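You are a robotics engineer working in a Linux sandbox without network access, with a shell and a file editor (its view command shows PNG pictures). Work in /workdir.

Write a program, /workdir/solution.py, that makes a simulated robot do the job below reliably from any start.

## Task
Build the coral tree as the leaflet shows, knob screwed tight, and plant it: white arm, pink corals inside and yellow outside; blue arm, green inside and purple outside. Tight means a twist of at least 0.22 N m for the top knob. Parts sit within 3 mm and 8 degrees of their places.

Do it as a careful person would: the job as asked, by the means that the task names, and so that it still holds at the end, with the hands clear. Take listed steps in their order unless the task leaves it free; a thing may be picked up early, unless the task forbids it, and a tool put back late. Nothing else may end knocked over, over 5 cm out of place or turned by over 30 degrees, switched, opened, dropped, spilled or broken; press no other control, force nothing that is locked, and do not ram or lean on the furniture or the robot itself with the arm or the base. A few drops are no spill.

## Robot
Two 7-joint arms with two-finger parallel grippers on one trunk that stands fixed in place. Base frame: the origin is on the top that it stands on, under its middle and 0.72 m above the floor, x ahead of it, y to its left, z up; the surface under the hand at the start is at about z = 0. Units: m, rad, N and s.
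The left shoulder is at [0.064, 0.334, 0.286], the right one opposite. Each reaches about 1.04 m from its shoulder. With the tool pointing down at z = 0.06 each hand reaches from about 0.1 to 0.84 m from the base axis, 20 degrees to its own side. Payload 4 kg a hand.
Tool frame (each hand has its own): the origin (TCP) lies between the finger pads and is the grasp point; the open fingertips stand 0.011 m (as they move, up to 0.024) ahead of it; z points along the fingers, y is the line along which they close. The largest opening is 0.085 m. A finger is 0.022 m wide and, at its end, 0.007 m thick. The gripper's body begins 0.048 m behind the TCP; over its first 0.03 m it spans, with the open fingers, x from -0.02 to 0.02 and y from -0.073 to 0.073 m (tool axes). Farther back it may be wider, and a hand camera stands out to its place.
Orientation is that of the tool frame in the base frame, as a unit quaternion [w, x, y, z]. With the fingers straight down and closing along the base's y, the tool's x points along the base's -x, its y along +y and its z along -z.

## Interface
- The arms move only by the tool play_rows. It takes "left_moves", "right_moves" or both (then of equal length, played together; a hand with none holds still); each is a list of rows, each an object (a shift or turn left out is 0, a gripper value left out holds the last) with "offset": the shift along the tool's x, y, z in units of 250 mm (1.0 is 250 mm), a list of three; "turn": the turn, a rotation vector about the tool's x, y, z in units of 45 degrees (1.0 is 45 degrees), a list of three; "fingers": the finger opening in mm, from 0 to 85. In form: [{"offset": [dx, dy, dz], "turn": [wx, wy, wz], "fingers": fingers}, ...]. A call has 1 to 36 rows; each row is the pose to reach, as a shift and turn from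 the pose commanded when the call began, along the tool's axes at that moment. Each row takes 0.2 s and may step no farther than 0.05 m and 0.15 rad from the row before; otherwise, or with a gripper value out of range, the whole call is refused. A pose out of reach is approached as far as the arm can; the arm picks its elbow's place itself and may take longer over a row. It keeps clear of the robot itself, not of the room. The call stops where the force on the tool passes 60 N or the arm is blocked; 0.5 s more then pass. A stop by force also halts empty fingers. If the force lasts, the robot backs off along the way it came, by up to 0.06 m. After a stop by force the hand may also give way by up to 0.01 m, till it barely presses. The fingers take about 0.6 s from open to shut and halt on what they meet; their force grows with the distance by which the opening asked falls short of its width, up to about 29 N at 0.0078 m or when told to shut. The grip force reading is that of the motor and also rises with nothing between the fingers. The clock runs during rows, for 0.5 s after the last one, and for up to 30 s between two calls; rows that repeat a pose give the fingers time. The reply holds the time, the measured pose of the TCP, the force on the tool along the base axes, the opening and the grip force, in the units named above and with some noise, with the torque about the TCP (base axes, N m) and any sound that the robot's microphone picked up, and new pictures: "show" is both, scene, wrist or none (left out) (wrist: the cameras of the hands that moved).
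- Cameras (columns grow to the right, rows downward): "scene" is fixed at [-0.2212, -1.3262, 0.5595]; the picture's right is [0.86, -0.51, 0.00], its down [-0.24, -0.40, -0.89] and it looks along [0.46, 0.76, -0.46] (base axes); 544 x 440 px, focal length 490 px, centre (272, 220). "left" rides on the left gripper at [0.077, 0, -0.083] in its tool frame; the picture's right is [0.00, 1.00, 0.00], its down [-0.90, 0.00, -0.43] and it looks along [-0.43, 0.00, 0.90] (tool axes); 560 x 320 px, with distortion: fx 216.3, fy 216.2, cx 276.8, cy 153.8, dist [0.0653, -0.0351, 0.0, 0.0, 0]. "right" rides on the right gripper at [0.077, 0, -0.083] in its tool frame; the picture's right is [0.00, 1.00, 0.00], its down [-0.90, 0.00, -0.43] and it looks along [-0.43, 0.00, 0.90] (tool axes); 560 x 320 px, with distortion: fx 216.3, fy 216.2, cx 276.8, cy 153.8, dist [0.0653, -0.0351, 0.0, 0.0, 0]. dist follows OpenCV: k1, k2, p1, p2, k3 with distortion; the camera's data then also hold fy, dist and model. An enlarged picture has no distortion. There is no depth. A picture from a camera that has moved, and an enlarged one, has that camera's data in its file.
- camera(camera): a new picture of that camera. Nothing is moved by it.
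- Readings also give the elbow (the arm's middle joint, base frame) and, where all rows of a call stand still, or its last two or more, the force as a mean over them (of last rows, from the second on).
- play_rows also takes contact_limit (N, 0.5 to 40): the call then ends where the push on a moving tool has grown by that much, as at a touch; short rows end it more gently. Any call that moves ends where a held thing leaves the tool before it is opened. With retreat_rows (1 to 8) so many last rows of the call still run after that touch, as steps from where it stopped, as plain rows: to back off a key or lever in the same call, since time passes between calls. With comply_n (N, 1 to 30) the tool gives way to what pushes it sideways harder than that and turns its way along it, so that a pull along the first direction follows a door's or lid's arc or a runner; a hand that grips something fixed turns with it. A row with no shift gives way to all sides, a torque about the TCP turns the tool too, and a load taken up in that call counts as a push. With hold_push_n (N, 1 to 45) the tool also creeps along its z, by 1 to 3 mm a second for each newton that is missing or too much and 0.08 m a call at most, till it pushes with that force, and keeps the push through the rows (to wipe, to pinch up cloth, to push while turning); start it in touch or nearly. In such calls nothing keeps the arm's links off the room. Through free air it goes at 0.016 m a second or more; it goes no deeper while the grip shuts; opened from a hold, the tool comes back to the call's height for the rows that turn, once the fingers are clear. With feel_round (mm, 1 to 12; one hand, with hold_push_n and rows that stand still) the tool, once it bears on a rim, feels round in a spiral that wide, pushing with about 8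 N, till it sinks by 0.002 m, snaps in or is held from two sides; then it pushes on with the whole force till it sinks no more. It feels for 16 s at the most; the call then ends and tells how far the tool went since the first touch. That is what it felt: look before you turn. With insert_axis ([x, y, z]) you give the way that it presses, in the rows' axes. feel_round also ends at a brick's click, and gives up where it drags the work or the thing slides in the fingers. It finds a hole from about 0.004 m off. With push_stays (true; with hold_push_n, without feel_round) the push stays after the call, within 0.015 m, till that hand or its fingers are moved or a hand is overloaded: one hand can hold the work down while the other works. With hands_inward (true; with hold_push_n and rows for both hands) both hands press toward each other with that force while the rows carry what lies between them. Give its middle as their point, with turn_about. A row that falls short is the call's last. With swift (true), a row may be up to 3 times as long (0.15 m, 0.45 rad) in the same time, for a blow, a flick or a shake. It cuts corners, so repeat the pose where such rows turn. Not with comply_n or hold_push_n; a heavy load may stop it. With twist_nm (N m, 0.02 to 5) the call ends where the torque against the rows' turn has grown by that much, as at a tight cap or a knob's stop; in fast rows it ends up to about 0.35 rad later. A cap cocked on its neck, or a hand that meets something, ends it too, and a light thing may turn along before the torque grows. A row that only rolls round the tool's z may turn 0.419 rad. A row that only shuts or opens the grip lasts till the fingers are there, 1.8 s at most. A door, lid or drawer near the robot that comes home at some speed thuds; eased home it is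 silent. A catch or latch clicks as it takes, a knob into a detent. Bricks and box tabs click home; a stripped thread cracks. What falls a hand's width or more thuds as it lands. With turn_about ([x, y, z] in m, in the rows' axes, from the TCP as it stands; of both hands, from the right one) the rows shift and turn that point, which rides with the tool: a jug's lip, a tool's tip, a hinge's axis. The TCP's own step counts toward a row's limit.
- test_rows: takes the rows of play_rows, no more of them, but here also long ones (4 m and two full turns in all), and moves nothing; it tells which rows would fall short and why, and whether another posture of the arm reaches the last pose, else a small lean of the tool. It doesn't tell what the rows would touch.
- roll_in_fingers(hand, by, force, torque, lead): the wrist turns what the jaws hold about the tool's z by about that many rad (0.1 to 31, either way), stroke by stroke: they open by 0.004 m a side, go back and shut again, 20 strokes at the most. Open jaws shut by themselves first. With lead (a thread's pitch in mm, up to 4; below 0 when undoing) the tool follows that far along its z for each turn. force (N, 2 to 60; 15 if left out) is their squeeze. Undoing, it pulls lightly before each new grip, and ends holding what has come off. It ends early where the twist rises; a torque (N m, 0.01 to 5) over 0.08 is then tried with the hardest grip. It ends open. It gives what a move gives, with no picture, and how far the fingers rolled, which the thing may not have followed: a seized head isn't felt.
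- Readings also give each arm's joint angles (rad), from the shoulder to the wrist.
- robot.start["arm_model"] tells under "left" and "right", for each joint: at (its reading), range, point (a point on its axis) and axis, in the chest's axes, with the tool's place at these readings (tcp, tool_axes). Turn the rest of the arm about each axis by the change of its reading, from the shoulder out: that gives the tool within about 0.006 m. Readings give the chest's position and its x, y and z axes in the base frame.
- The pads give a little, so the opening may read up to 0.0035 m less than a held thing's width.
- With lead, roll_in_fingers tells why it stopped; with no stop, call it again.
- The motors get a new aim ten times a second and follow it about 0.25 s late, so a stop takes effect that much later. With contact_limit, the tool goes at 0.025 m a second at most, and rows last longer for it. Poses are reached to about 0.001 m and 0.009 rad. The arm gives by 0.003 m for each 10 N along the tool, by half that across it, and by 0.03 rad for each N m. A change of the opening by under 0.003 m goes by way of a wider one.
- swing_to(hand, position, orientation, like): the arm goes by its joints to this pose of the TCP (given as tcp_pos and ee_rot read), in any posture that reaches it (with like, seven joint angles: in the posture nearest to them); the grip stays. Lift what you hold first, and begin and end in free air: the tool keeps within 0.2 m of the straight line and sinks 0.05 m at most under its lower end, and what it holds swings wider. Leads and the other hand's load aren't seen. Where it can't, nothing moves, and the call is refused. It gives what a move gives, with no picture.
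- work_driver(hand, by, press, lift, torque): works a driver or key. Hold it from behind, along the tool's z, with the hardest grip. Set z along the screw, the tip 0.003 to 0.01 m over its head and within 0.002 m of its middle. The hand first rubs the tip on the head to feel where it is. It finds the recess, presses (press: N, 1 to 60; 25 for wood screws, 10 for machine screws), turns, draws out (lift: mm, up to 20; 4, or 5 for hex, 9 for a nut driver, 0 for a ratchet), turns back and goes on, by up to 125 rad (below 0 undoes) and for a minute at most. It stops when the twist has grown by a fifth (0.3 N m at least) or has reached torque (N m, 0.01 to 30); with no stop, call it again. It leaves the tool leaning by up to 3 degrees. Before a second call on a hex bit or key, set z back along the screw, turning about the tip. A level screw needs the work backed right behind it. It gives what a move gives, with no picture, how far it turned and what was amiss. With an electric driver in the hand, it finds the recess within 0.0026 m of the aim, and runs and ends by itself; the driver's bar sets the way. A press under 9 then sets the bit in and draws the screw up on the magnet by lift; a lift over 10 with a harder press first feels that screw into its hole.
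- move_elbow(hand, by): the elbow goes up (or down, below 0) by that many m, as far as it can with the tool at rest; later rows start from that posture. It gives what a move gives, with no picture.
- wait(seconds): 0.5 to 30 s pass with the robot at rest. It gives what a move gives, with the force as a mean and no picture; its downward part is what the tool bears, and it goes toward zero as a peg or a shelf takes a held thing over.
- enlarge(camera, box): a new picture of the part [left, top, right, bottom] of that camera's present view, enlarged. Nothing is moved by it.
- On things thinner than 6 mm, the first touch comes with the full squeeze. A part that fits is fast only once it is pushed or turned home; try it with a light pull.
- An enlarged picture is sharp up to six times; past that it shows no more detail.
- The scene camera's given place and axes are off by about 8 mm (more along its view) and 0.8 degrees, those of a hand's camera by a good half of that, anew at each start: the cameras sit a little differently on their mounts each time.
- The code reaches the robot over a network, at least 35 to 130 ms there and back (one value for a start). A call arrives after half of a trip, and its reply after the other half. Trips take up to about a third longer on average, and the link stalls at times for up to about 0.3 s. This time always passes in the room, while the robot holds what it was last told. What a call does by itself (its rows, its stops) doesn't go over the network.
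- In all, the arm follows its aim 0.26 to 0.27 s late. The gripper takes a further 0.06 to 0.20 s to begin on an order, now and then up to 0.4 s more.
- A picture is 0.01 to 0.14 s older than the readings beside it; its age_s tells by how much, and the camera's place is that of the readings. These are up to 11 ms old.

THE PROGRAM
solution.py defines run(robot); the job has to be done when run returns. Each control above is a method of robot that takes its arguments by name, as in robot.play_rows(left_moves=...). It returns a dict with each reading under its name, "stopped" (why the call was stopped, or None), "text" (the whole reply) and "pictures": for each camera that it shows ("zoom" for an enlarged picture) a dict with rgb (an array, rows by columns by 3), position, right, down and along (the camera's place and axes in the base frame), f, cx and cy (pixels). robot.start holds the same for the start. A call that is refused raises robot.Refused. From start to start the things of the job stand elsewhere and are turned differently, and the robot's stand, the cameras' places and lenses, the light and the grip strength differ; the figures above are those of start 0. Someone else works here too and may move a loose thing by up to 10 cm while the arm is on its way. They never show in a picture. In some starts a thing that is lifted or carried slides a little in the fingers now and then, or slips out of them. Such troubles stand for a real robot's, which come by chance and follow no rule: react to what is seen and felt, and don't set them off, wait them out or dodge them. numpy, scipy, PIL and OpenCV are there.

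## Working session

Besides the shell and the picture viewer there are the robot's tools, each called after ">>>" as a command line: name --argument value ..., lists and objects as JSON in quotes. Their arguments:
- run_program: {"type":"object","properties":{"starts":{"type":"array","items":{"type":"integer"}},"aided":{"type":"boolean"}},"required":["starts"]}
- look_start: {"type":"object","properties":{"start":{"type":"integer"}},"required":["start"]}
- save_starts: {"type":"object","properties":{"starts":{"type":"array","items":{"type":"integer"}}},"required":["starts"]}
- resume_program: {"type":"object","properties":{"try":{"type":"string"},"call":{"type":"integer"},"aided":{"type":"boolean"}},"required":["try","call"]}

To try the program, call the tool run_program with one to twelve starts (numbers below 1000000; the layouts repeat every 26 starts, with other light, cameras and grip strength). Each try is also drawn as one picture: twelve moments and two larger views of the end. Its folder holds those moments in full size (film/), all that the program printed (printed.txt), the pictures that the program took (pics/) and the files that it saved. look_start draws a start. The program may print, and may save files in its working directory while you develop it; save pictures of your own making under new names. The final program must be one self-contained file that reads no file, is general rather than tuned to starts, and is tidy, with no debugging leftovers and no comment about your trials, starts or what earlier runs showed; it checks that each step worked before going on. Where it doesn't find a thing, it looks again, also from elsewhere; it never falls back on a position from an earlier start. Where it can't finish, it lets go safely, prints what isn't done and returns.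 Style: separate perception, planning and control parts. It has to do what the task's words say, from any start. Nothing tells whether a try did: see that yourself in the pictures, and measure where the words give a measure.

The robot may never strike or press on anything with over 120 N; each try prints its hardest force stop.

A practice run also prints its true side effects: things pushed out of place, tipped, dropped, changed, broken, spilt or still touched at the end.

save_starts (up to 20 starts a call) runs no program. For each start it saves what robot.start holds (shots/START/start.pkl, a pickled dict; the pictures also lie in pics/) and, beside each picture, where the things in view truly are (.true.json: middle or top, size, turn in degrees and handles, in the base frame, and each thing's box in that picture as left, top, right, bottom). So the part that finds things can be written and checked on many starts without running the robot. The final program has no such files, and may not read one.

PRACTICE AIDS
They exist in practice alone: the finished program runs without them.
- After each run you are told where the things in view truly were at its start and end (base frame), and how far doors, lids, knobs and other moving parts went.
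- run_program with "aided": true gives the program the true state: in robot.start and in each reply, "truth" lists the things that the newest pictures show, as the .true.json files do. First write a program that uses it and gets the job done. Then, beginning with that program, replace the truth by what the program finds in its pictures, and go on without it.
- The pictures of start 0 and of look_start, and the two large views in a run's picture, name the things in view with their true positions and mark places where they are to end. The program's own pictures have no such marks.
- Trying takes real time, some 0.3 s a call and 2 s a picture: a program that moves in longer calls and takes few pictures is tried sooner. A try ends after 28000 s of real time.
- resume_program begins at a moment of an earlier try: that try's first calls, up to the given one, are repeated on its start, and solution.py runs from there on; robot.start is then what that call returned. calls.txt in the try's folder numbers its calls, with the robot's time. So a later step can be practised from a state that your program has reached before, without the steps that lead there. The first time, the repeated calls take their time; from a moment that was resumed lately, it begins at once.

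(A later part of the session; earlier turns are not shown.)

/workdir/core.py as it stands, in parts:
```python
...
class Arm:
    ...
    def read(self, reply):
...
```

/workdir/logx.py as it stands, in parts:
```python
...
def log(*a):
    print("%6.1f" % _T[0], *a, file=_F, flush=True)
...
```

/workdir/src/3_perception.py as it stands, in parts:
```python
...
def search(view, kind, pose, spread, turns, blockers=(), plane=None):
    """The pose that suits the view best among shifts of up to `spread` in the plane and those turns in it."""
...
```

```bash
cd /workdir && sed -n '/271.1 FETCH/,/ 39[0-9]\.. /p' runs/031_start233/log.txt | sed -e 's/  */ /g' -e 's/\[ /[/g' -e 's/ \]/]/g' | cut -c1-330; sed -n '/239.0 FETCH/,/ 35[0-9]\.. /p' runs/031_start241/log.txt | sed -e 's/  */ /g' -e 's/\[ /[/g' -e 's/ \]/]/g' | cut -c1-330 | tail -32
```

```text
 271.1 FETCH ballast weight left tilt -22 off 0 gap 11 cost 2.38 (pick 0.26) from [140. -200.7 0.] yaw -135.0 lean 0.0 to [289.9 -448.4 12.] yaw 0.0 lean 0.0
 272.1 play 1 #123 l [178.5 583.6 449.9] yaw 65.0 lean 179.7 err [0.2 -0. -0.1] F [0.5 0.6 0.6] M [0. 0.02 0.01] op 82.4 q [-1.06 -0.08 0.07 1.47 0.01 1.74 -0.01] 
 275.6 swing #124 r [337.2 -354.5 250.1] yaw -9.0 lean 165.2 err [-0.3 -0.2 -0.1] F [-1.1 0.4 0.2] M [0.01 0. 0.02] op 60.2 q [-0.13 0.19 -0.01 1.88 -0.03 1.33 -0.03] 
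 278.8 swing #125 r [177.6 -584. 450.3] yaw -65.3 lean 179.8 err [-0.7 -0.2 0.3] F [-0.4 0.3 -0.3] M [-0.01 -0.02 0.] op 60.2 q [-1.04 -0.08 0.09 1.48 0. 1.74 -0.01] 
 282.8 swing #126 l [475. 269.1 386.9] yaw 9.5 lean 169.7 err [-0.2 -0.4 -0.3] F [0.1 0. -0.5] M [-0.03 0. 0.01] op 82.4 q [0.1 0.38 0.01 1.14 -0.07 1.78 -0.27] 
 286.5 swing #127 l [159.3 -186.4 255.2] yaw -45.0 lean 158.0 err [-0.1 -0.1 -0.1] F [-0.3 0.1 -0.1] M [0.03 0.02 0.] op 82.4 q [1.26 0.84 -0.04 0.81 -0.16 1.83 -0.52] 
 288.1 play 5 #128 l [160.2 -185.8 135.] yaw -45.0 lean 158.0 err [0.8 0.5 -0.3] F [-0.6 0.3 0.2] M [-0.01 0.01 0.] op 82.4 q [1.26 0.92 -0.02 1.04 -0.17 1.53 -0.46] 
 289.1 play 2 #129 l [142.7 -202.6 102.6] yaw -45.0 lean 158.0 err [0.2 0.7 -0.7] F [0.4 0.2 0.1] M [0.04 0.01 -0.01] op 82.4 q [1.3 0.99 -0.02 1.01 -0.17 1.49 -0.48] 
 290.2 pic 24 attempt/_fetch/fetch bias [-0.89 0.23 -0.47 0.37 -0.31 1.35]
 290.2 seen ballast weight sight1 q 0.76 sight 1.00 col 0.96 d [-0.44 -0.5 0.] tool [0.04 0.66 -0.01] rot [-0.08 0. -0.2]
 291.2 play 2 #132 l [142.3 -202.8 103.6] yaw -44.9 lean 158.0 err [0.2 1. 0.3] F [0.1 -1.3 0.8] M [0.03 0.01 -0.01] op 82.4 q [1.3 0.98 -0.02 1.01 -0.17 1.49 -0.48] 
 295.2 play 17 {'contact_limit': 5} #133 l [141.8 -203.9 23.3] yaw -44.8 lean 157.9 err [-0.3 -0.1 -0.] F [-0.2 -0.4 -0.1] M [0. -0.01 0.01] op 82.4 q [1.29 1.09 -0.02 1.05 -0.17 1.34 -0.46] 
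 296.3 pic 25 attempt/_fetch/fetch bias [-0.89 -0.07 -0.16 0.29 -0.14 1.26]
 296.3 seen ballast weight is_at_hand q 0.87 sight 1.00 col 1.00 d [-0.34 0.13 0.] tool [-0.31 0.15 0.12] rot [-0. 0. -0.01]
 298.1 play 1 #136 l [142.1 -204.6 23.8] yaw -44.9 lean 158.0 err [0. -0.5 0.2] F [-1. 0.4 0.3] M [0.02 -0.02 0.03] op 59.9 q [1.29 1.09 -0.02 1.05 -0.17 1.34 -0.46] 
 299.3 play 3 #137 l [142.2 -204.1 42.8] yaw -44.8 lean 158.0 err [0.1 -0.3 -0.5] F [0.7 0.5 -5.7] M [-0.02 -0.05 0.02] op 59.9 q [1.29 1.06 -0.03 1.04 -0.17 1.37 -0.47] 
 300.5 play 3 #138 l [142.4 -203.1 103.7] yaw -44.9 lean 158.0 err [0.3 0.7 0.4] F [-0.2 0. -4.1] M [-0.03 -0.03 0.] op 59.9 q [1.29 0.98 -0.03 1.01 -0.17 1.48 -0.49] 
 302.0 play 3 #139 l [166.4 -202.4 135.6] yaw -44.7 lean 158.0 err [-0. 0.7 -0.1] F [-0.2 0.2 -4.8] M [-0.05 0. -0.03] op 59.9 q [1.26 0.96 -0.03 0.94 -0.16 1.58 -0.47] 
 309.3 swing #140 l [289.7 -444.3 95.1] yaw 90.2 lean 158.0 err [-0.1 0. -0.7] F [-0.1 -1.1 -4.4] M [0.02 0. 0.02] op 59.9 q [1.24 1.18 0.02 0.59 -0.17 1.01 -2.74] 
 310.4 pic 26 attempt/deliver/check_aim bias [-0.6 0.29 -0.46 -0.44 0.56 -0.28]
 310.4 seen stand sight1 q 0.96 sight 0.38 col 0.99 d [-0.99 2.47 0.] tool [2.29 -0.99 -0.93] rot [-0.11 -0. -0.26]
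 311.8 play 3 #143 l [290. -442.7 166.4] yaw 90.2 lean 158.5 err [0. 0. 0.] F [0.1 -0.3 -6.5] M [-0.01 -0.04 0.01] op 59.9 q [1.24 1.15 0.04 0.43 -0.17 1.21 -2.77] the arm fell short
 315.7 play 16 {'contact_limit': 5} #144 l [289.2 -441.8 243.6] yaw 90.1 lean 157.6 err [-0.8 0.9 -2.8] F [0.3 0.7 -5.2] M [0.03 0.01 -0.04] op 59.9 q [1.23 1.22 0.13 0.02 -0.26 1.53 -2.82] 
 318.2 play 3 #145 l [287.6 -391.5 305.5] yaw 90.1 lean 157.0 err [-1.6 2.3 -2.1] F [0.5 -0.3 -4.9] M [0.04 0. -0.04] op 59.9 q [1.24 0.9 0.11 0.53 -0.24 1.34 -2.75] 
 322.9 swing #146 l [601. 288.4 421.1] yaw 77.2 lean 168.7 err [0.2 -0.2 0.8] F [0.1 0. -4.6] M [0. 0.01 -0.02] op 59.9 q [0.06 0.43 0.04 0.96 -0.09 1.57 -1.38] 
 327.7 swing #147 l [178.1 582.9 450.7] yaw 65.3 lean 179.9 err [-0.3 -0.7 0.7] F [0.7 0.8 -4.6] M [-0.04 0.01 0.] op 59.9 q [-1.1 -0.07 0.04 1.47 0. 1.75 -0.01] 
 329.4 swing #148 r [259.7 -503.1 527.4] yaw -29.6 lean 154.9 err [-0.1 -0.2 -0.1] F [0.6 0. 0.] M [-0.01 0.01 -0.01] op 60.2 q [-0.85 -0.37 0.02 1.52 -0.14 1.57 0.33] 
 330.5 pic 27 eview/inspect/glance/look_at bias [0.12 0.01 0.29 0.46 0.81 -0.33]
 339.5 swing #151 r [138.7 -555.6 493.2] yaw 150.3 lean 175.1 err [-0.1 -0.4 -0.] F [0.7 -0.2 1.] M [0.02 0. 0.01] op 60.2 q [-1.22 -0.09 -0.03 1.35 0.05 1.95 -2.46] 
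 340.5 pic 28 eview/inspect/glance/look_at bias [0.38 -0.14 0.35 0.67 2.17 0.52]
 340.5 seen stand sight2 q 0.89 sight 1.00 col 1.00 d [-0.59 -0.24 0.] tool [-0.36 0.51 -0.17] rot [-0.04 -0. 0.08]
 340.5 seen blue arm sight2 q 0.95 sight 1.00 col 1.00 d [-0.42 0.06 0.] tool [-0.36 0.15 -0.17] rot [-0.01 -0. 0.03]
 340.5 seen number tag sight1 q 0.98 sight 1.00 col 1.00 d [-0.13 -0.05 0.] tool [-0.08 0.11 -0.04] rot [0.03 0. -0.07]
 340.5 seen top knob sight1 q 0.89 sight 1.00 col 0.96 d [-0.68 -0.11 0.] tool [0.53 -0.43 0.04] rot [-0. 0. -0.]
 340.5 seen long collar sight2 q 0.95 sight 1.00 col 1.00 d [-0.65 -0.04 0.] tool [-0.49 0.36 -0.23] rot [0.27 0. -0.56]
 340.5 seen short collar sight2 q 0.89 sight 1.00 col 0.92 d [-0.47 0.03 0.] tool [-0.38 0.21 -0.18] rot [-0.01 -0. 0.02]
 340.5 lacks purple coral False (array([[0. , 0. , 0. , 0.84]]), array([0.45]))
 340.5 lacks green coral False (array([[0., 1., 0., 0.]]), array([0.46]))
 340.5 lacks yellow coral False (array([[0. , 0. , 0.66, 0.]]), array([0.45]))
 340.5 reviewed [('stand', '[289.3 -520.7 0.] yaw 90.0'), ('blue arm', '[227.3 -800.6 0.] yaw 2.8'), ('white arm', '[205.2 -914.6 0.] yaw 161.6'), ('tray', '[361.1 -178.6 0.] yaw 162.8')]
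 348.8 swing #154 r [178.4 -584.1 450.] yaw -65.0 lean 179.8 err [0.1 -0.3 0.] F [0.4 -0.1 0.5] M [0.01 -0.01 0.01] op 60.2 q [-0.98 -0.07 0.15 1.47 0.01 1.74 -0.01] 
 354.4 swing #155 l [584.7 289.5 417.2] yaw 76.8 lean 169.0 err [-0.4 -0. 0.2] F [0.2 0. -5.4] M [-0.01 0. -0.01] op 59.9 q [0.04 0.39 0.01 1.03 -0.07 1.54 -1.38] 
 359.1 swing #156 l [289.4 -372.6 310.7] yaw 89.9 lean 158.1 err [0. -0.1 -1.1] F [0.6 0.2 -5.1] M [0.02 0. -0.04] op 59.9 q [1.2 0.86 0.02 0.58 -0.16 1.34 -2.75] 
 360.3 play 3 #157 l [289.2 -420.3 249.6] yaw 89.8 lean 158.0 err [-0.2 0.2 1.8] F [-0.7 0.2 -2.6] M [0.07 0.03 0.01] op 59.9 q [1.23 1.04 0.04 0.41 -0.17 1.33 -2.77] 
 361.6 play 3 #158 l [288.7 -420.4 208.4] yaw 89.8 lean 158.1 err [-0.7 0.1 0.6] F [0.6 -1.3 -4.2] M [0. 0. 0.] op 59.9 q [1.23 1.03 0.03 0.55 -0.17 1.2 -2.75] 
 362.8 play 3 #159 l [289.2 -444.1 175.3] yaw 89.8 lean 158.0 err [-0.2 0.4 -0.5] F [0.5 -0.2 -5.1] M [0.05 0.03 0.02] op 59.9 q [1.24 1.15 0.04 0.41 -0.17 1.23 -2.77] 
 364.2 play 4 #160 l [288.8 -444.5 95.7] yaw 89.8 lean 158.1 err [-0.6 0. -0.1] F [-0.2 -0.5 -5.] M [0.05 -0.01 0.] op 59.9 q [1.24 1.19 0.03 0.58 -0.18 1.02 -2.73] 
 365.3 pic 29 attempt/deliver/check_aim bias [-0.74 0.26 -0.51 -1.21 1.13 0.64]
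 365.3 seen stand sight1 q 0.96 sight 0.38 col 0.99 d [-0.55 2.69 0.] tool [2.5 -0.56 -1.] rot [-0.07 -0. -0.16]
 366.3 play 2 #163 l [288.9 -444.4 95.6] yaw 89.9 lean 158.2 err [-0.5 0.1 -0.2] F [-0.3 -0.1 -3.8] M [0.04 -0.04 0.01] op 59.9 q [1.24 1.19 0.03 0.58 -0.18 1.02 -2.73] 
 368.1 play 6 {'contact_limit': 8} #164 l [289.4 -444.6 68.6] yaw 89.8 lean 158.1 err [-0. -0.1 -0.2] F [-0.2 -0.4 -4.4] M [0.02 -0.03 0.] op 59.9 q [1.24 1.21 0.03 0.61 -0.19 0.97 -2.72] 
 370.5 play 5 {'contact_limit': 8} #165 l [289.9 -443.7 47.7] yaw 90.0 lean 158.2 err [0.5 0.8 -0.1] F [-0.3 3.5 -4.9] M [0.12 -0.01 0.02] op 59.9 q [1.24 1.24 0.03 0.62 -0.19 0.94 -2.72] 
 372.2 play 6 {'contact_limit': 8} #166 l [289.7 -445.5 42.6] yaw 89.8 lean 158.2 err [0. 0. 0.] F [-0.6 3.3 1.] M [0.17 -0.08 0.01] op 59.9 q [1.24 1.24 0.03 0.62 -0.19 0.92 -2.72] the arm fell short
 374.4 play 1 #167 l [288.8 -444.7 41.8] yaw 89.8 lean 158.0 err [-0.9 0.8 -0.8] F [0.1 0.4 -0.6] M [0.01 0.04 0.02] op 71.3 q [1.24 1.24 0.03 0.63 -0.19 0.92 -2.72] 
 375.6 play 3 #168 l [289.5 -444.1 56.2] yaw 89.9 lean 158.0 err [0. 0. 0.] F [-0.1 0.6 0.1] M [-0.01 -0.01 0.] op 71.3 q [1.24 1.22 0.03 0.62 -0.19 0.94 -2.72] the arm fell short
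 377.0 play 4 #169 l [290.2 -445.1 122.8] yaw 89.9 lean 158.0 err [0.5 0.4 0.2] F [-0.3 -0.1 -0.7] M [0.03 0.01 0.] op 71.3 q [1.24 1.17 0.05 0.53 -0.19 1.09 -2.74] 
 377.0 FETCH long collar right tilt -48 off -0 gap 11 cost 2.24 (pick 0.00) from [154.4 -606.3 0.] yaw 23.1 lean 0.0 to [289.3 -520.7 12.] yaw 90.0 lean 0.0
 378.1 play 1 #170 r [178.3 -584.1 450.] yaw -65.0 lean 179.9 err [0. -0.3 0.] F [0.3 -0.8 1.3] M [-0.01 0. 0.03] op 52.3 q [-0.98 -0.07 0.15 1.47 0.01 1.74 -0.01] 
 379.4 play 3 #171 l [290.2 -445. 162.6] yaw 89.9 lean 158.0 err [-0. 0.1 -0.2] F [0.1 -0.3 -0.3] M [0.01 -0.02 0.03] op 71.3 q [1.24 1.15 0.05 0.43 -0.19 1.2 -2.76] 
 380.4 play 2 #172 l [290.6 -420.7 194.7] yaw 89.9 lean 157.9 err [0.4 0.4 -0.1] F [0.2 -0.3 -0.3] M [0.03 0.01 0.03] op 71.3 q [1.23 1.03 0.05 0.59 -0.19 1.16 -2.74] 
 381.4 play 2 #173 l [290.5 -421.2 234.4] yaw 89.9 lean 158.2 err [0.3 -0.1 -0.4] F [-0.1 -0.2 0.1] M [-0.02 -0.01 0.01] op 71.3 q [1.23 1.04 0.06 0.45 -0.19 1.29 -2.76] 
 382.6 play 3 #174 l [290.3 -373.3 298.6] yaw 89.9 lean 158.0 err [0.1 -0.2 -0.2] F [0. 0.2 -0.6] M [0. -0.03 0.03] op 71.3 q [1.21 0.86 0.05 0.63 -0.19 1.3 -2.73] 
 387.2 swing #175 l [586.3 292. 409.6] yaw 76.8 lean 168.9 err [-0.2 0.7 -0.1] F [0.5 0.6 -0.7] M [-0.01 -0.01 0.03] op 71.3 q [0.05 0.39 0.04 1.05 -0.09 1.52 -1.36] 
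 392.0 swing #176 l [178.5 583.6 449.2] yaw 64.7 lean 179.9 err [0.1 -0.1 -0.8] F [1. -0.5 -0.4] M [0.05 0.02 0.01] op 71.3 q [-1.03 -0.07 0.1 1.47 0. 1.74 -0.] 
 290.6 swing #124 r [259.6 -503.4 327.1] yaw -29.7 lean 155.0 err [0.4 0. -0.4] F [0.9 0.1 -0.2] M [-0.04 -0.01 0.04] op 60.3 q [-0.85 -0.41 0.03 2.19 -0.16 0.96 0.42] 
 291.6 pic 24 eview/inspect/glance/look_at bias [-0.46 0.06 0.46 -0.33 0.57 -0.87]
 301.8 swing #127 r [324.8 -520.9 327.4] yaw 179.8 lean 155.1 err [0.6 -0.1 -0.1] F [0.3 -0.3 0.] M [-0.02 0. 0.03] op 60.3 q [-0.42 0.33 0.04 1.49 0.18 1.72 -2.69] 
 302.9 pic 25 eview/inspect/glance/look_at bias [-0.28 -0.21 0.33 -0.69 2.34 -0.95]
 302.9 seen stand sight2 q 0.97 sight 1.00 col 0.97 d [-0.31 -0.04 0.] tool [-0.23 0.19 -0.1] rot [-0. -0. 0.01]
 302.9 seen number tag sight1 q 0.98 sight 1.00 col 0.98 d [0.04 0.3 0.] tool [-0.1 -0.28 -0.05] rot [0.02 0. -0.04]
 302.9 seen top knob sight2 q 0.80 sight 1.00 col 0.79 d [0.14 0.15 0.] tool [0.04 -0.2 0.02] rot [-0. 0. -0.]
 302.9 seen long collar sight2 q 0.85 sight 1.00 col 0.99 d [0.07 -0.04 0.] tool [0.07 -0.01 0.03] rot [-0.19 -0. 0.4]
 302.9 seen long collar sight2 q 0.72 sight 1.00 col 0.99 d [0.06 -0.19 0.] tool [0.13 0.14 0.06] rot [0.22 0. -0.49]
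 302.9 seen short collar sight2 q 0.92 sight 1.00 col 0.76 d [0.32 -0.16 0.] tool [0.32 -0.02 0.15] rot [-0.11 -0. 0.24]
 302.9 reviewed [('stand', '[289.1 -520.9 0.] yaw 89.9'), ('blue arm', '[368.3 -807.7 0.] yaw 1.0'), ('white arm', '[245.1 -893.3 0.] yaw 7.1'), ('tray', '[287. -171.3 0.] yaw 2.5')]
 311.9 swing #130 r [178. -583.1 449.9] yaw -65.0 lean 179.8 err [-0.2 0.6 -0.1] F [-0.6 -0.2 -0.4] M [0.02 -0.01 0.03] op 60.3 q [-1.08 -0.07 0.05 1.48 0.01 1.74 0.] 
 317.0 swing #131 l [586.1 289.6 416.3] yaw 76.7 lean 169.1 err [0.2 -0.5 -0.2] F [-0.4 -0.9 -3.8] M [-0.01 0.01 0.01] op 59.8 q [0.04 0.39 -0.01 1.04 -0.06 1.53 -1.39] 
 321.8 swing #132 l [289.1 -373.4 310.9] yaw 89.8 lean 157.8 err [-0.1 0.4 0.1] F [-0.2 0.2 -4.] M [0.04 0. 0.04] op 59.8 q [1.21 0.85 0.04 0.6 -0.18 1.33 -2.75] 
 323.1 play 3 #133 l [289.5 -422.4 248.7] yaw 89.8 lean 157.7 err [0.3 -0.6 1.9] F [0.7 0.1 -3.1] M [0. -0.01 0.02] op 59.8 q [1.23 1.04 0.05 0.41 -0.18 1.33 -2.77] 
 324.3 play 3 #134 l [289.3 -421.6 206.7] yaw 89.8 lean 157.8 err [0.1 0.2 -0.1] F [-0.3 -0.4 -4.2] M [0.01 0. -0.01] op 59.8 q [1.23 1.03 0.04 0.56 -0.18 1.19 -2.75] 
 325.6 play 3 #135 l [288.6 -445.8 175.5] yaw 89.8 lean 157.8 err [-0.6 -0. 0.7] F [-0.3 0.6 -4.8] M [0.04 -0.04 0.04] op 59.8 q [1.24 1.15 0.05 0.41 -0.19 1.22 -2.77] 
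 327.0 play 4 #136 l [290.2 -446.8 93.8] yaw 89.8 lean 157.8 err [1. -1. -1.] F [-0.3 0.1 -5.1] M [-0.01 -0.01 0.] op 59.8 q [1.24 1.19 0.04 0.57 -0.2 1.02 -2.73] 
 328.1 pic 26 attempt/deliver/check_aim bias [0.68 0.55 -0.55 -0.71 -0.19 0.17]
 328.1 seen stand sight1 q 0.98 sight 0.38 col 1.00 d [1.27 2.86 0.] tool [2.65 1.26 -1.09] rot [0.11 0. 0.27]
 329.3 play 2 #139 l [290.2 -447.1 95.4] yaw 89.9 lean 157.8 err [1. -1.2 0.6] F [-0.2 0.1 -4.2] M [0.02 -0.04 0.03] op 59.8 q [1.24 1.19 0.05 0.57 -0.2 1.02 -2.73] 
 331.1 play 6 {'contact_limit': 8} #140 l [289.3 -445.5 67.2] yaw 89.9 lean 157.8 err [0.1 0.4 -0.6] F [0.2 0.4 -5.] M [0.04 0. 0.01] op 59.8 q [1.25 1.21 0.04 0.62 -0.2 0.96 -2.72] 
 333.0 play 5 {'contact_limit': 8} #141 l [288. -446.2 55.9] yaw 89.9 lean 157.5 err [-1.2 -0.3 0.] F [0.7 -0.3 -3.] M [-0.02 0.03 0.01] op 59.8 q [1.25 1.22 0.04 0.64 -0.21 0.93 -2.71] stopped in row 5 (left hand): the force on the tool changed by as much as was asked; the commanded pose now lies on the row's line, as far along
 341.1 text: ['the left tool went since the first touch: [0.0029, 0.0041, -0.0209]']
 341.1 play 2 {'hold_push_n': 8, 'feel_round': 4, 'insert_axis': [np.float64(0.37676702727151257), np.float64(0.00019440526840595348), np.float64(0.9263080408077757)]} #142 l [290.6 -442.3 34.9] yaw 89.9 lean 157.9 err [0. 0. 0.] F [0.5 0.3 -2.4] M [-0.05 0.02 0.] op 59.8 q [1.24 1.24 0.04 0.65 -0.22 0.9 -2.7] stopped in row 2 (
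 342.7 play 1 #143 l [290.6 -442.3 34.8] yaw 89.9 lean 157.9 err [0. 0. -0.1] F [0. -0.9 0.5] M [0.04 0.03 0.] op 71.9 q [1.24 1.24 0.04 0.65 -0.22 0.9 -2.7] 
 344.0 play 3 #144 l [291.1 -441.9 55.9] yaw 90.0 lean 158.0 err [0.5 0.4 1.] F [-0.6 0.2 0.4] M [0.02 -0.02 -0.01] op 71.9 q [1.24 1.21 0.05 0.65 -0.22 0.93 -2.7] 
 345.4 play 4 #145 l [291.8 -441. 114.3] yaw 90.0 lean 158.0 err [1.2 1.3 -0.6] F [0. 0.2 -0.2] M [-0.01 0.02 0.02] op 71.9 q [1.24 1.16 0.06 0.58 -0.21 1.05 -2.72] 
 346.7 play 2 #146 l [289.3 -439.4 152.7] yaw 89.9 lean 157.9 err [-2.5 1.6 -1.6] F [0.4 -0.1 0.6] M [0.04 0.02 -0.02] op 71.9 q [1.25 1.12 0.07 0.54 -0.21 1.13 -2.74] 
 348.0 play 3 #147 l [291.7 -416.7 185.3] yaw 89.9 lean 158.0 err [-0.1 0.3 -1.] F [-0.7 -0.1 1.1] M [-0.01 0. -0.01] op 71.9 q [1.23 1.02 0.06 0.65 -0.21 1.12 -2.72] 
 349.0 play 2 #148 l [290.9 -415.4 224.9] yaw 89.9 lean 157.9 err [-0.9 1.6 -1.4] F [0.1 -0.1 -0.3] M [0. 0. -0.02] op 71.9 q [1.23 1.01 0.07 0.55 -0.21 1.23 -2.74] 
 350.3 play 3 #149 l [292.5 -391.5 257.3] yaw 89.9 lean 158.0 err [0.7 1.5 -1.] F [-0.7 -0.1 -0.1] M [0.01 -0.01 -0.01] op 71.9 q [1.22 0.92 0.07 0.64 -0.21 1.23 -2.72] 
```

```bash
cd /workdir && cat > t56.py <<'EOF'
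import glob,re,sys,numpy as np
np.set_printoptions(precision=2,suppress=True,linewidth=200)
R={}
for f in sorted(sum([glob.glob(f'runs/{p}*/log.txt') for p in sys.argv[1:]],[])):
    L=open(f).read().split('\n'); cur=None
    for i,l in enumerate(L):
        m=re.search(r'FETCH (.*) (left|right) tilt (\S+)',l)
        if m: cur=m.groups()
        if 'check_aim' in l and ' pic ' in l:
            for x in L[i+1:i+4]:
                m=re.search(r'seen (stand sight1|hole update_by_hole) q (\S+) sight (\S+).* d \[(.*?)\] tool \[(.*?)\]',x)
                if m:
                    end=next((j for j in range(i,len(L)) if 'FETCH' in L[j]),len(L))
                    felt=[re.search(r'touch: (.*)\'',y).group(1) for y in L[i:end] if 'first touch' in y]
                    q=re.search(r' q \[(.*?)\]',L[i-1]); q=np.array(q.group(1).split(),float) if q else np.zeros(7)
                    R.setdefault((cur[0].split()[-1],cur[1]),[]).append((f[5:-8],cur[2],float(m[2]),float(m[3]),np.array(m[4].split(),float)[:2],np.array(m[5].split(),float)[:2],q[3],felt))
for k,v in sorted(R.items()):
    T=np.array([x[5] for x in v]); print(k,len(v),'tool mean',T.mean(0),'sd',T.std(0),'world',np.mean([x[4] for x in v],0),'felt',sum(bool(x[7]) for x in v))
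for x in R[('weight','left')]: print(*x)
print()
for k,v in sorted(R.items()):
  for x in v:
    if k!=('weight','left') and k[0]!='coral' and (x[7] or np.linalg.norm(x[4])>2): print(k,*x)
EOF
python t56.py 026 027 029 030 031
```

```text
('arm', 'left') 2 tool mean [-0.4  0.2] sd [0.54 0.02] world [0.4 0.2] felt 0
('arm', 'right') 68 tool mean [0.39 0.06] sd [0.52 0.4 ] world [ 0.38 -0.01] felt 0
('collar', 'left') 9 tool mean [ 0.   -0.46] sd [0.76 0.85] world [-0.1  -0.27] felt 0
('collar', 'right') 99 tool mean [0.19 0.04] sd [0.6  0.58] world [ 0.02 -0.29] felt 3
('coral', 'left') 17 tool mean [ 0.7  -0.21] sd [0.79 0.8 ] world [0.12 0.01] felt 6
('coral', 'right') 268 tool mean [ 0.27 -0.07] sd [0.52 0.41] world [0.06 0.  ] felt 29
('knob', 'left') 3 tool mean [0.4  0.04] sd [0.17 0.21] world [ 0.21 -0.22] felt 0
('knob', 'right') 32 tool mean [0.35 0.14] sd [0.49 0.27] world [-0.09  0.01] felt 0
('tag', 'left') 3 tool mean [0.2  0.16] sd [0.33 0.48] world [ 0.45 -0.22] felt 0
('tag', 'right') 32 tool mean [0.37 0.08] sd [0.45 0.33] world [-0.09 -0.01] felt 0
('weight', 'left') 34 tool mean [ 1.41 -0.11] sd [1.65 0.82] world [-0.09  1.48] felt 10
('weight', 'right') 45 tool mean [0.48 0.06] sd [0.53 0.33] world [0.06 0.02] felt 1
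026_start104 -22 0.99 0.38 [-0.36  3.03] [ 2.81 -0.37] 0.57 ['[-0.0011, 0.0029, -0.021]']
026_start104 -22 0.99 0.39 [-0.06  3.1 ] [ 2.88 -0.06] 0.58 ['[-0.0011, 0.0029, -0.021]']
026_start105 30 0.94 0.31 [ 0.96 -0.24] [ 0.21 -0.96] 0.89 []
026_start126 -22 0.96 0.38 [-0.73 -0.57] [-0.53 -0.73] 0.6 []
026_start127 -22 0.99 0.39 [1.5 1.9] [1.77 1.5 ] 0.58 []
026_start128 30 0.98 0.36 [0.06 0.49] [-0.42 -0.06] 0.91 ['[-0.0006, -0.0007, -0.0006]']
026_start129 -22 0.94 0.38 [0.35 0.6 ] [0.56 0.34] 0.57 []
027_start106 -22 0.91 0.38 [ 0.48 -0.63] [-0.58  0.49] 0.6 []
027_start108 -12 0.82 0.36 [-0.02 -0.07] [0.07 0.02] 1.03 []
027_start108 -0 0.93 0.25 [0.31 1.94] [1.94 0.3 ] 1.83 []
027_start109 -22 0.94 0.39 [-0.87 -0.59] [-0.55 -0.87] 0.62 []
027_start111 30 0.94 0.33 [-1.12  1.43] [-1.23  1.12] 0.88 ['[-0.001, 0.0008, -0.0201]']
027_start112 -12 0.86 0.37 [ 0.57 -0.98] [ 0.95 -0.57] 1.71 []
027_start115 -12 0.91 0.37 [0.09 0.41] [-0.4  -0.09] 1.02 []
027_start115 -12 0.99 0.33 [-0.65  2.03] [ 1.98 -0.66] 2.0 []
027_start120 -22 0.92 0.39 [-1.35  2.75] [ 2.54 -1.36] 0.56 ['[-0.0011, 0.0046, -0.021]']
027_start120 -22 0.6 0.39 [0.36 7.73] [7.18 0.35] 0.57 ['[-0.0011, 0.0046, -0.021]']
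029_start216 -12 0.84 0.38 [ 1.2  -1.29] [ 1.26 -1.2 ] 1.71 []
029_start218 -22 0.99 0.39 [0.77 2.98] [2.76 0.77] 1.92 []
029_start218 -22 0.98 0.39 [-0.77  1.93] [ 1.79 -0.76] 1.92 []
029_start220 -22 0.97 0.4 [-1.63  2.67] [ 2.48 -1.63] 0.57 ['[0.0027, 0.0044, -0.0211]']
029_start220 -22 0.98 0.4 [-0.39  3.22] [ 2.99 -0.41] 0.56 ['[0.0027, 0.0044, -0.0211]']
029_start222 -22 0.98 0.4 [-0.33  3.8 ] [ 3.54 -0.34] 1.92 []
029_start222 -22 0.98 0.39 [0.03 2.52] [2.35 0.02] 1.93 []
029_start224 -22 0.93 0.37 [-0.38  0.2 ] [ 0.18 -0.38] 0.58 []
031_start232 30 0.95 0.33 [0.68 0.19] [-0.17 -0.68] 0.9 []
031_start233 -22 0.96 0.38 [-0.99  2.47] [ 2.29 -0.99] 0.59 []
031_start233 -22 0.96 0.38 [-0.55  2.69] [ 2.5  -0.56] 0.58 []
031_start234 30 0.95 0.35 [-0.67  0.18] [-0.16  0.67] 0.88 []
031_start236 -22 0.96 0.39 [-0.91  0.41] [ 0.38 -0.91] 0.61 []
031_start238 -12 0.9 0.38 [-1.44 -0.47] [0.46 1.44] 1.02 []
031_start238 -12 0.97 0.33 [0.37 1.12] [1.09 0.37] 2.01 []
031_start241 -22 0.99 0.38 [1.21 2.53] [2.34 1.22] 0.58 ['[0.0029, 0.0041, -0.0209]']
031_start241 -22 0.98 0.38 [1.27 2.86] [2.65 1.26] 0.57 ['[0.0029, 0.0041, -0.0209]']

('collar', 'left') 027_start115 -48 0.0 0.21 [-2.62 -1.49] [ 1.75 -1.49] 1.7 []
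('collar', 'right') 026_start129 -30 0.66 0.42 [-1.84  0.41] [-1.59 -0.41] 1.69 ['[-0.0037, 0.0002, -0.0308]']
('collar', 'right') 027_start111 -48 0.45 0.36 [-2.06 -0.83] [-1.38  0.85] 1.5 []
('collar', 'right') 027_start119 -0 0.93 0.64 [-0.71 -0.52] [0.52 0.7 ] 2.0 ['[-0.0007, 0.0035, -0.0107]']
('collar', 'right') 029_start218 -48 0.88 0.36 [-0.64 -2.44] [-1.64 -0.64] 1.56 []
('collar', 'right') 029_start222 -48 0.77 0.31 [-0.16 -2.46] [1.65 0.16] 2.2 []
('collar', 'right') 029_start222 -22 0.94 0.49 [-0.35  2.62] [-0.32 -2.62] 1.67 []
('collar', 'right') 029_start228 -30 0.55 0.37 [0.38 1.02] [-0.88 -0.38] 2.13 ['[0.0, 0.0035, -0.0308]']
('collar', 'right') 031_start233 -48 0.0 0.21 [ 1.2  -2.21] [0.8  2.21] 1.51 []
('collar', 'right') 031_start233 -48 0.82 0.3 [ 1.01 -2.21] [ 1.47 -1.02] 1.58 []
('collar', 'right') 031_start233 -30 0.93 0.42 [-3.01 -0.61] [-2.61  0.62] 1.69 []
('weight', 'right') 027_start112 -12 0.96 0.33 [0.07 2.41] [2.36 0.07] 1.52 []
('weight', 'right') 029_start229 -12 0.86 0.32 [ 0.34 -0.42] [-0.42  0.34] 1.91 ['[0.0003, -0.0001, -0.0006]']
```

```bash
cd /workdir && sed -n '/377.0 FETCH/,/ 93[0-9]\.. /p' runs/031_start233/log.txt | grep -E "FETCH|seen stand|reviewed|contact_limit': 8|roll|twist" | sed -e 's/  */ /g' -e 's/\[ /[/g' -e 's/ \]/]/g' -e 's/ q \[.*\]//' | cut -c1-200
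```

```text
 377.0 FETCH long collar right tilt -48 off -0 gap 11 cost 2.24 (pick 0.00) from [154.4 -606.3 0.] yaw 23.1 lean 0.0 to [289.3 -520.7 12.] yaw 90.0 lean 0.0
 411.7 seen stand sight1 q 0.00 sight 0.21 col 0.00 d [1.2 -2.21 0.] tool [0.8 2.21 -0.89] rot [-0.44 0. -0.4]
 414.4 play 5 {'contact_limit': 8} #192 r [302.1 -520.7 243.1] yaw 0.0 lean 132.0 err [-0.1 0. 0.2] F [0.7 0.4 -1.] M [0.03 0.03 -0.02] op 29.9 
 418.7 play 19 {'contact_limit': 8} #193 r [302.6 -521.9 205.2] yaw -0.4 lean 132.0 err [0.4 -1.2 0.3] F [-0.3 -3.8 0.8] M [-0.12 0.01 0.02] op 29.9 
 424.9 play 28 {'contact_limit': 8} #194 r [302.5 -521.9 69.8] yaw -0.1 lean 132.0 err [0.3 -1.2 -0.1] F [0.5 -3.4 1.9] M [0.01 0.02 0.06] op 29.9 
 426.7 play 6 {'contact_limit': 8} #195 r [302.5 -521.8 58.] yaw -0.1 lean 132.0 err [0.3 -1.1 -0.2] F [1.3 -3.2 0.7] M [0.06 0.01 0.02] op 29.9 
 431.9 FETCH white arm right tilt -22 off 50 gap 11 cost 1.52 (pick 0.00) from [205.2 -914.6 0.] yaw 161.6 lean 0.0 to [289.3 -520.7 62.] yaw -90.0 lean 0.0
 464.2 seen stand sight1 q 0.00 sight 0.00 col 0.00 d [0. 0. 0.] tool [0. 0. 0.] rot [-0. -0. -0.]
 467.0 play 5 {'contact_limit': 8} #216 r [289.1 -572.6 225.7] yaw -89.9 lean 153.3 err [-0.1 -0.2 -0.3] F [-0.3 0.1 -1.6] M [-0.07 -0.05 -0.01] op 36.1 
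 471.4 play 19 {'contact_limit': 8} #217 r [289.4 -573.7 188.7] yaw -90.1 lean 153.5 err [0.2 -1.3 0.7] F [0.8 -3.4 -0.2] M [-0.09 -0.03 -0.08] op 36.1 
 475.6 play 18 {'contact_limit': 8} #218 r [289.5 -573.9 103.3] yaw -90.1 lean 153.4 err [0.3 -1.5 0.3] F [0. -3.4 -0.1] M [-0.1 0.02 -0.09] op 36.1 
 477.4 play 6 {'contact_limit': 8} #219 r [289.5 -573.8 91.8] yaw -90.1 lean 153.4 err [0.3 -1.4 0.5] F [2. -4.1 -1.2] M [-0.11 -0.01 -0.02] op 36.1 
 481.5 FETCH long collar right tilt -48 off -0 gap 11 cost 1.18 (pick 0.00) from [60.7 -634.4 0.] yaw 63.7 lean 0.0 to [289.3 -520.7 74.] yaw -0.0 lean 0.0
 503.1 seen stand sight1 q 0.82 sight 0.30 col 0.86 d [1.01 -2.21 0.] tool [1.47 -1.02 -1.64] rot [-0.02 -0. -0.02]
 505.8 play 5 {'contact_limit': 8} #239 r [289.5 -534.1 242.4] yaw -90.0 lean 131.8 err [-0.2 -0.3 -0.5] F [-0.8 0.5 0.3] M [0. -0.01 -0.04] op 29.6 
 510.2 play 19 {'contact_limit': 8} #240 r [289.8 -534.2 204.4] yaw -90.0 lean 131.8 err [0.1 -0.4 -0.5] F [0.1 -0.7 -0.5] M [-0.02 -0.05 -0.03] op 29.6 
 513.8 play 15 {'contact_limit': 8} #241 r [289.8 -534.2 132.] yaw -90.0 lean 131.8 err [0.1 -0.4 0.1] F [0.7 -0.4 -1.1] M [-0.03 0. 0.01] op 29.6 
 515.6 play 6 {'contact_limit': 8} #242 r [290. -534.1 120.2] yaw -89.9 lean 131.8 err [0.3 -0.3 0.] F [-0.5 -0.3 0.3] M [-0.03 -0.04 -0.01] op 29.6 
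 519.7 FETCH blue arm right tilt -12 off 33 gap 11 cost 0.95 (pick 0.00) from [227.3 -800.6 0.] yaw 2.8 lean 0.0 to [289.7 -521.5 124.] yaw -0.0 lean 0.0
 540.9 seen stand sight1 q 0.92 sight 0.32 col 0.91 d [1.33 -0.81 0.] tool [1.3 0.8 -0.28] rot [0.05 0. 0.23]
 543.7 play 5 {'contact_limit': 8} #261 r [323.7 -521.7 223.8] yaw -0.2 lean 167.7 err [0.3 0.2 -0.1] F [-0.5 -0.5 -2.3] M [0. -0.03 0.] op 35.9 
 548.1 play 19 {'contact_limit': 8} #262 r [323.5 -522.6 185.9] yaw -0.2 lean 167.7 err [0.1 -0.7 0.] F [0.2 0.6 -2.3] M [0.02 -0.03 -0.04] op 35.9 
 549.7 play 5 {'contact_limit': 8} #263 r [323.5 -522. 162.8] yaw -0.2 lean 167.7 err [0.1 -0.1 -0.1] F [0. -0.3 -2.1] M [0.01 -0.06 0.02] op 35.9 
 551.5 play 6 {'contact_limit': 8} #264 r [323.1 -521.9 151.4] yaw -0.2 lean 167.7 err [-0.3 0. 0.2] F [-0.5 -0.5 -2.1] M [0. -0.08 0.03] op 35.9 
 555.4 FETCH short collar right tilt -30 off -0 gap 11 cost 1.83 (pick 0.33) from [314.5 -682.8 0.] yaw 61.2 lean 0.0 to [290.3 -521.9 136.] yaw 89.9 lean 0.0
 575.4 seen stand sight1 q 0.93 sight 0.42 col 0.60 d [-3.01 -0.61 0.] tool [-2.61 0.62 1.51] rot [0.9 0. 1.56]
 592.6 seen stand sight2 q 0.84 sight 0.74 col 0.89 d [-3.18 -0.49 0.] tool [-1.16 3. -0.1] rot [-0.15 0. 1.79]
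 592.6 reviewed [('stand', '[287.1 -522.4 0.] yaw 88.1'), ('blue arm', '[287.1 -522.4 124.] yaw -3.2'), ('white arm', '[287.1 -522.4 62.] yaw -91.8'), ('tray', '[361.1 -178.6 0.] yaw 162.8')]
 601.2 seen stand sight1 q 0.94 sight 0.41 col 0.75 d [-0.03 -0.21 0.] tool [-0.02 0.21 0.01] rot [-0.06 0. -0.1]
 603.8 play 5 {'contact_limit': 8} #293 r [293.7 -522.6 228.8] yaw -1.6 lean 150.2 err [0.2 0.1 0.1] F [-0.3 -0.5 -0.3] M [0.01 -0.04 0.] op 30.2 
 608.2 play 19 {'contact_limit': 8} #294 r [295.6 -522.5 190.7] yaw -1.6 lean 150.5 err [2.1 0.2 0.] F [2.7 1.1 0.4] M [-0.01 -0.1 -0.03] op 30.2 
 609.4 play 3 {'contact_limit': 8} #295 r [295.2 -522.7 180.6] yaw -1.8 lean 150.4 err [1.7 -0. 0.9] F [3.6 0.3 0.7] M [0. -0.11 -0.03] op 30.2 
 611.2 play 6 {'contact_limit': 8} #296 r [295.3 -522.5 170.4] yaw -1.6 lean 150.4 err [1.8 0.2 2.4] F [3.2 0.6 5.] M [0.01 -0.12 -0.04] op 30.2 
 615.4 FETCH number tag right tilt -0 off 0 gap 11 cost 0.27 (pick 0.02) from [399.7 -682.5 0.] yaw 2.1 lean 0.0 to [287.1 -522.4 161.] yaw -1.9 lean 0.0
 635.5 seen stand sight1 q 0.95 sight 0.52 col 0.92 d [-0.04 -0.21 0.] tool [0.12 0.18 -0.] rot [0. 0. 0.06]
 638.1 play 5 {'contact_limit': 8} #316 r [287.3 -523.2 219.9] yaw -46.7 lean 179.5 err [-0.1 -0.4 -0.] F [-0.9 0.1 -0.5] M [0. 0.01 0.04] op 47.0 
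 639.7 play 5 {'contact_limit': 8} #317 r [287.4 -523. 195.7] yaw -46.7 lean 179.5 err [0. -0.2 -0.2] F [0.1 -0.4 0.3] M [0.04 -0.01 0.] op 47.0 
 641.5 play 6 {'contact_limit': 8} #318 r [287.6 -523.2 184.1] yaw -46.7 lean 179.6 err [0.2 -0.4 -0.1] F [0.1 1.1 0.7] M [-0.01 -0.03 -0.02] op 47.0 
 645.8 FETCH top knob right tilt -22 off 3 gap 11 cost 1.39 (pick 0.07) from [295.5 -321.9 0.] yaw 21.5 lean 0.0 to [380. -320.7 0.] yaw 0.0 lean 0.0
 675.0 play 10 {'contact_limit': 8} #338 r [383.4 -318.5 43.7] yaw 30.4 lean 157.7 err [0.2 0.4 -0.6] F [0. 0.6 0.4] M [-0.01 0.03 0.01] op 35.7 
 676.8 play 6 {'contact_limit': 8} #339 r [383.4 -319.1 32.] yaw 29.9 lean 157.7 err [0.2 -0.2 -0.6] F [-0.1 -0.3 0.3] M [-0.02 0.01 0.03] op 35.7 
 680.6 FETCH top knob right tilt -0 off -0 gap 11 cost 0.24 (pick 0.00) from [380. -320.7 0.] yaw 0.0 lean 0.0 to [287. -522.5 174.] yaw -46.9 lean 0.0
 699.1 seen stand sight1 q 0.91 sight 0.69 col 0.91 d [0.48 -0.03 0.] tool [0.46 -0.11 0.] rot [-0. 0. 0.05]
 702.4 play 8 {'contact_limit': 8} #358 r [286.7 -522.7 227.1] yaw -16.5 lean 179.7 err [-0.2 -0.2 -0.2] F [0.2 -0.3 0.6] M [0.01 0. 0.] op 35.4 
 703.5 play 3 {'contact_limit': 8} #359 r [286.8 -522.7 215.8] yaw -16.5 lean 179.7 err [-0.1 -0.2 -0.5] F [-0.8 -0.8 0.] M [0.01 -0.01 -0.03] op 35.4 
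 705.3 play 6 {'contact_limit': 8} #360 r [286.8 -522.5 206.3] yaw -16.5 lean 179.8 err [-0.1 -0. 1.7] F [-1.4 1.2 4.1] M [-0.01 0.09 0.] op 35.4 
 770.3 text: ['fingers rolled: 15.708', 'strokes: 6']
 830.5 text: ['fingers rolled: 12.741', 'strokes: 5']
 885.9 text: ['fingers rolled: 8.744', 'strokes: 5', 'stopped: the twist at the wrist rose to the torque asked for']
 894.6 play 24 {'twist_nm': 0.33} #365 r [287. -522.7 200.1] yaw -150.4 lean 179.1 err [-0.2 0.1 -0.1] F [-1.2 1. 3.9] M [0.23 -0.02 0.21] op 35.6 
 904.7 play 24 {'twist_nm': 0.33} #368 r [287. -522.6 199.9] yaw -154.5 lean 179.3 err [-0.2 0.2 -0.3] F [1. -1.7 0.7] M [0.12 0.21 -0.11] op 35.0 
 918.1 text: ['fingers rolled: 0.105', 'strokes: 2', 'stopped: the twist at the wrist rose to the torque asked for']
 921.8 play 24 {'twist_nm': 0.33} #372 r [286.7 -522.5 200.] yaw -163.3 lean 179.4 err [0. 0. 0.] F [-0.5 0.4 1.] M [0.21 -0.03 -0.24] op 35.2 stopped in row 6 (right hand): the torque grew by the amo
 943.8 seen stand sight2 q 0.95 sight 0.55 col 0.95 d [-0.16 0.54 0.] tool [-0.35 0.41 -0.17] rot [-0.12 0. 0.27]
 943.8 reviewed [('stand', '[287.1 -522. 0.] yaw 87.8'), ('blue arm', '[287.1 -522. 124.] yaw -3.7'), ('white arm', '[287.1 -522. 62.] yaw -92.3'), ('tray', '[361.1 -178.6 0.] yaw 162.8')]
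 964.2 reviewed [('stand', '[287.1 -522. 0.] yaw 87.8'), ('blue arm', '[287.1 -522. 124.] yaw -3.7'), ('white arm', '[287.1 -522. 62.] yaw -92.3'), ('tray', '[361.1 -178.5 0.] yaw 162.8')]
 964.2 FETCH pink coral right tilt -12 off -3 gap 11 cost 1.26 (pick 0.61) from [275.5 -181.3 24.] yaw 162.8 lean 0.0 to [290.3 -442.1 74.] yaw -122.3 lean 0.0
 991.6 play 7 {'contact_limit': 8} #402 r [291.7 -439.3 130.5] yaw 57.6 lean 168.3 err [0. -0.4 -0.4] F [0.2 1. -0.6] M [-0.01 0.01 -0.03] op 27.9 
 993.0 play 4 {'contact_limit': 8} #403 r [291.8 -439.2 112.4] yaw 57.6 lean 168.2 err [0.1 -0.3 -0.5] F [0.5 0.8 -0.8] M [-0.01 0.01 0.01] op 27.9 
 994.8 play 6 {'contact_limit': 8} #404 r [291.8 -438.9 101.5] yaw 57.7 lean 168.3 err [0.1 -0. 0.3] F [0.2 0.1 1.3] M [-0.02 0. -0.03] op 27.9 
 998.5 FETCH pink coral right tilt -12 off -3 gap 11 cost 1.15 (pick 0.61) from [395.2 -159.7 24.] yaw 162.8 lean 0.0 to [283.7 -601.3 74.] yaw 87.7 lean 0.0
1025.2 play 7 {'contact_limit': 8} #422 r [283.1 -605.3 131.] yaw -92.3 lean 167.9 err [-0. -0.1 -0.1] F [-0.1 -0.3 -0.6] M [-0.01 0. 0.02] op 28.5 
1026.6 play 4 {'contact_limit': 8} #423 r [283.2 -605.3 113.5] yaw -92.3 lean 167.8 err [0.1 -0.1 0.4] F [-0.4 -0.5 -0.3] M [-0.02 -0.01 -0.01] op 28.5 
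1028.4 play 6 {'contact_limit': 8} #424 r [283.4 -605.4 101.2] yaw -92.3 lean 167.9 err [0.3 -0.2 -0.2] F [-0.6 0.2 0.4] M [0.04 0. -0.01] op 28.5 
1032.2 FETCH yellow coral right tilt -12 off -0 gap 11 cost 0.72 (pick 0.00) from [446.8 -175.7 24.] yaw 162.8 lean 0.0 to [291.6 -392.1 74.] yaw 147.7 lean 0.0
1056.7 play 7 {'contact_limit': 8} #443 r [293.8 -389.8 131.6] yaw 57.3 lean 168.0 err [0.2 -0.4 -0.4] F [-0.2 0.1 0.1] M [0.01 0.02 0.04] op 28.0 
1058.1 play 4 {'contact_limit': 8} #444 r [293.4 -389.2 113.4] yaw 57.3 lean 167.9 err [-0.2 0.2 -0.6] F [-0.8 -0.4 -0.3] M [0.03 0. -0.04] op 28.0 
1059.9 play 6 {'contact_limit': 8} #445 r [293.9 -389.3 101.7] yaw 57.3 lean 168.0 err [0.3 0.1 -0.6] F [0.7 -0.3 0.2] M [0.03 -0.05 0.04] op 28.0 
1063.7 FETCH yellow coral right tilt -0 off -0 gap 11 cost 0.82 (pick 0.46) from [327.1 -197.3 24.] yaw 162.8 lean 0.0 to [281.7 -651.6 74.] yaw -2.3 lean 0.0
1087.8 play 7 {'contact_limit': 8} #463 r [281.5 -651.6 129.3] yaw -92.0 lean 179.7 err [0.1 0.2 -0.] F [-0.3 -0.1 -0.4] M [0. -0.03 0.01] op 27.4 
1089.2 play 4 {'contact_limit': 8} #464 r [281.6 -651.5 111.3] yaw -92.0 lean 179.7 err [0.2 0.3 -0.] F [0.6 0.2 0.4] M [-0.02 -0.02 -0.01] op 27.4 
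1090.9 play 6 {'contact_limit': 8} #465 r [281.6 -651.6 99.7] yaw -92.0 lean 179.7 err [0.2 0.2 0.1] F [0.7 -0.9 1.] M [-0.01 0.03 -0.01] op 27.4 
1094.7 FETCH green coral right tilt -0 off -0 gap 11 cost 0.42 (pick 0.00) from [378.7 -213.2 24.] yaw 162.8 lean 0.0 to [226.7 -518. 136.] yaw 176.3 lean 0.0
1122.0 play 7 {'contact_limit': 8} #484 r [226.8 -517.9 191.4] yaw -3.8 lean 179.7 err [-0.5 0.1 -0.2] F [-0.1 0.2 0.3] M [0.04 0.01 -0.01] op 27.6 
1123.4 play 4 {'contact_limit': 8} #485 r [227.5 -517.9 173.3] yaw -3.8 lean 179.7 err [0.2 0.1 -0.3] F [0.5 1.5 0.3] M [0. 0.02 -0.01] op 27.6 
1125.1 play 6 {'contact_limit': 8} #486 r [227.3 -518.1 161.8] yaw -3.8 lean 179.7 err [-0. -0.1 -0.1] F [-0.2 -1.1 -0.6] M [0. 0.02 -0.03] op 27.6 
1129.4 FETCH green coral right tilt -0 off 0 gap 11 cost 0.51 (pick 0.02) from [292. -127.8 24.] yaw 162.8 lean 0.0 to [347.4 -525.7 136.] yaw 11.3 lean 0.0
1155.2 play 7 {'contact_limit': 8} #504 r [346.7 -525.8 191.7] yaw -3.9 lean 179.8 err [-0. -0.3 0.3] F [-0.4 -0.1 -0.2] M [0. 0.01 0.04] op 26.8 
1156.6 play 4 {'contact_limit': 8} #505 r [346.7 -525.9 173.4] yaw -3.9 lean 179.9 err [-0. -0.4 0.] F [1.2 -0.1 -0.6] M [-0.01 0.02 0.04] op 26.8 
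1158.4 play 6 {'contact_limit': 8} #506 r [346.7 -526. 161.8] yaw -3.9 lean 179.9 err [-0. -0.5 0.1] F [-0.1 -0.8 -0.4] M [0. 0. 0.01] op 26.8 
1162.1 FETCH purple coral right tilt -0 off -0 gap 11 cost 0.56 (pick 0.00) from [430.2 -229.2 24.] yaw 162.8 lean 0.0 to [177.6 -514.6 136.] yaw 101.3 lean 0.0
1186.0 play 7 {'contact_limit': 8} #524 r [177.2 -515. 191.1] yaw -3.6 lean 179.7 err [0.4 -0.1 -0.2] F [-0.2 0.2 -0.1] M [0.02 0.04 0.] op 27.5 
1187.4 play 4 {'contact_limit': 8} #525 r [176.8 -514.6 173.5] yaw -3.6 lean 179.7 err [0. 0.3 0.2] F [0. -0.5 -0.6] M [0.01 0.01 -0.02] op 27.5 
1189.2 play 6 {'contact_limit': 8} #526 r [176.5 -514.9 162.1] yaw -3.6 lean 179.7 err [-0.3 -0. 0.5] F [0. 1.4 -0.2] M [-0.02 -0.03 -0.01] op 27.5 
1192.9 FETCH purple coral right tilt -0 off -0 gap 11 cost 0.39 (pick 0.00) from [343.6 -143.8 24.] yaw 162.8 lean 0.0 to [397. -529.1 136.] yaw 86.3 lean 0.0
1218.6 play 7 {'contact_limit': 8} #545 r [397.4 -529.3 190.8] yaw -3.6 lean 179.7 err [0.3 -0.4 -0.6] F [-0.4 0.4 0.4] M [0.01 -0.02 0.01] op 27.9 
1220.0 play 4 {'contact_limit': 8} #546 r [397. -529.1 173.5] yaw -3.5 lean 179.7 err [-0.1 -0.2 0.1] F [-0.1 0.2 -0.7] M [0.01 0.03 -0.01] op 27.9 
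1221.7 play 6 {'contact_limit': 8} #547 r [396.8 -528.9 162.3] yaw -3.6 lean 179.7 err [-0.3 0. 0.6] F [-0.5 -1.1 -0.7] M [-0.02 0. 0.01] op 27.9 
1240.4 seen stand sight2 q 0.95 sight 0.58 col 0.98 d [-0.26 -0.05 0.] tool [-0.18 0.17 -0.08] rot [-0.03 0. 0.06]
1240.4 reviewed [('stand', '[286.9 -521.9 0.] yaw 87.7'), ('blue arm', '[286.9 -521.9 124.] yaw -3.7'), ('white arm', '[286.9 -521.9 62.] yaw -92.3'), ('tray', '[361.1 -178.5 0.] yaw 162.8')]
```

```bash
cd /workdir && sed -n '/551.5 play/,/ 575.4 seen/p' runs/031_start233/log.txt | sed -e 's/  */ /g' -e 's/\[ /[/g' -e 's/ \]/]/g' | cut -c1-230
```

```text
(no output)
```

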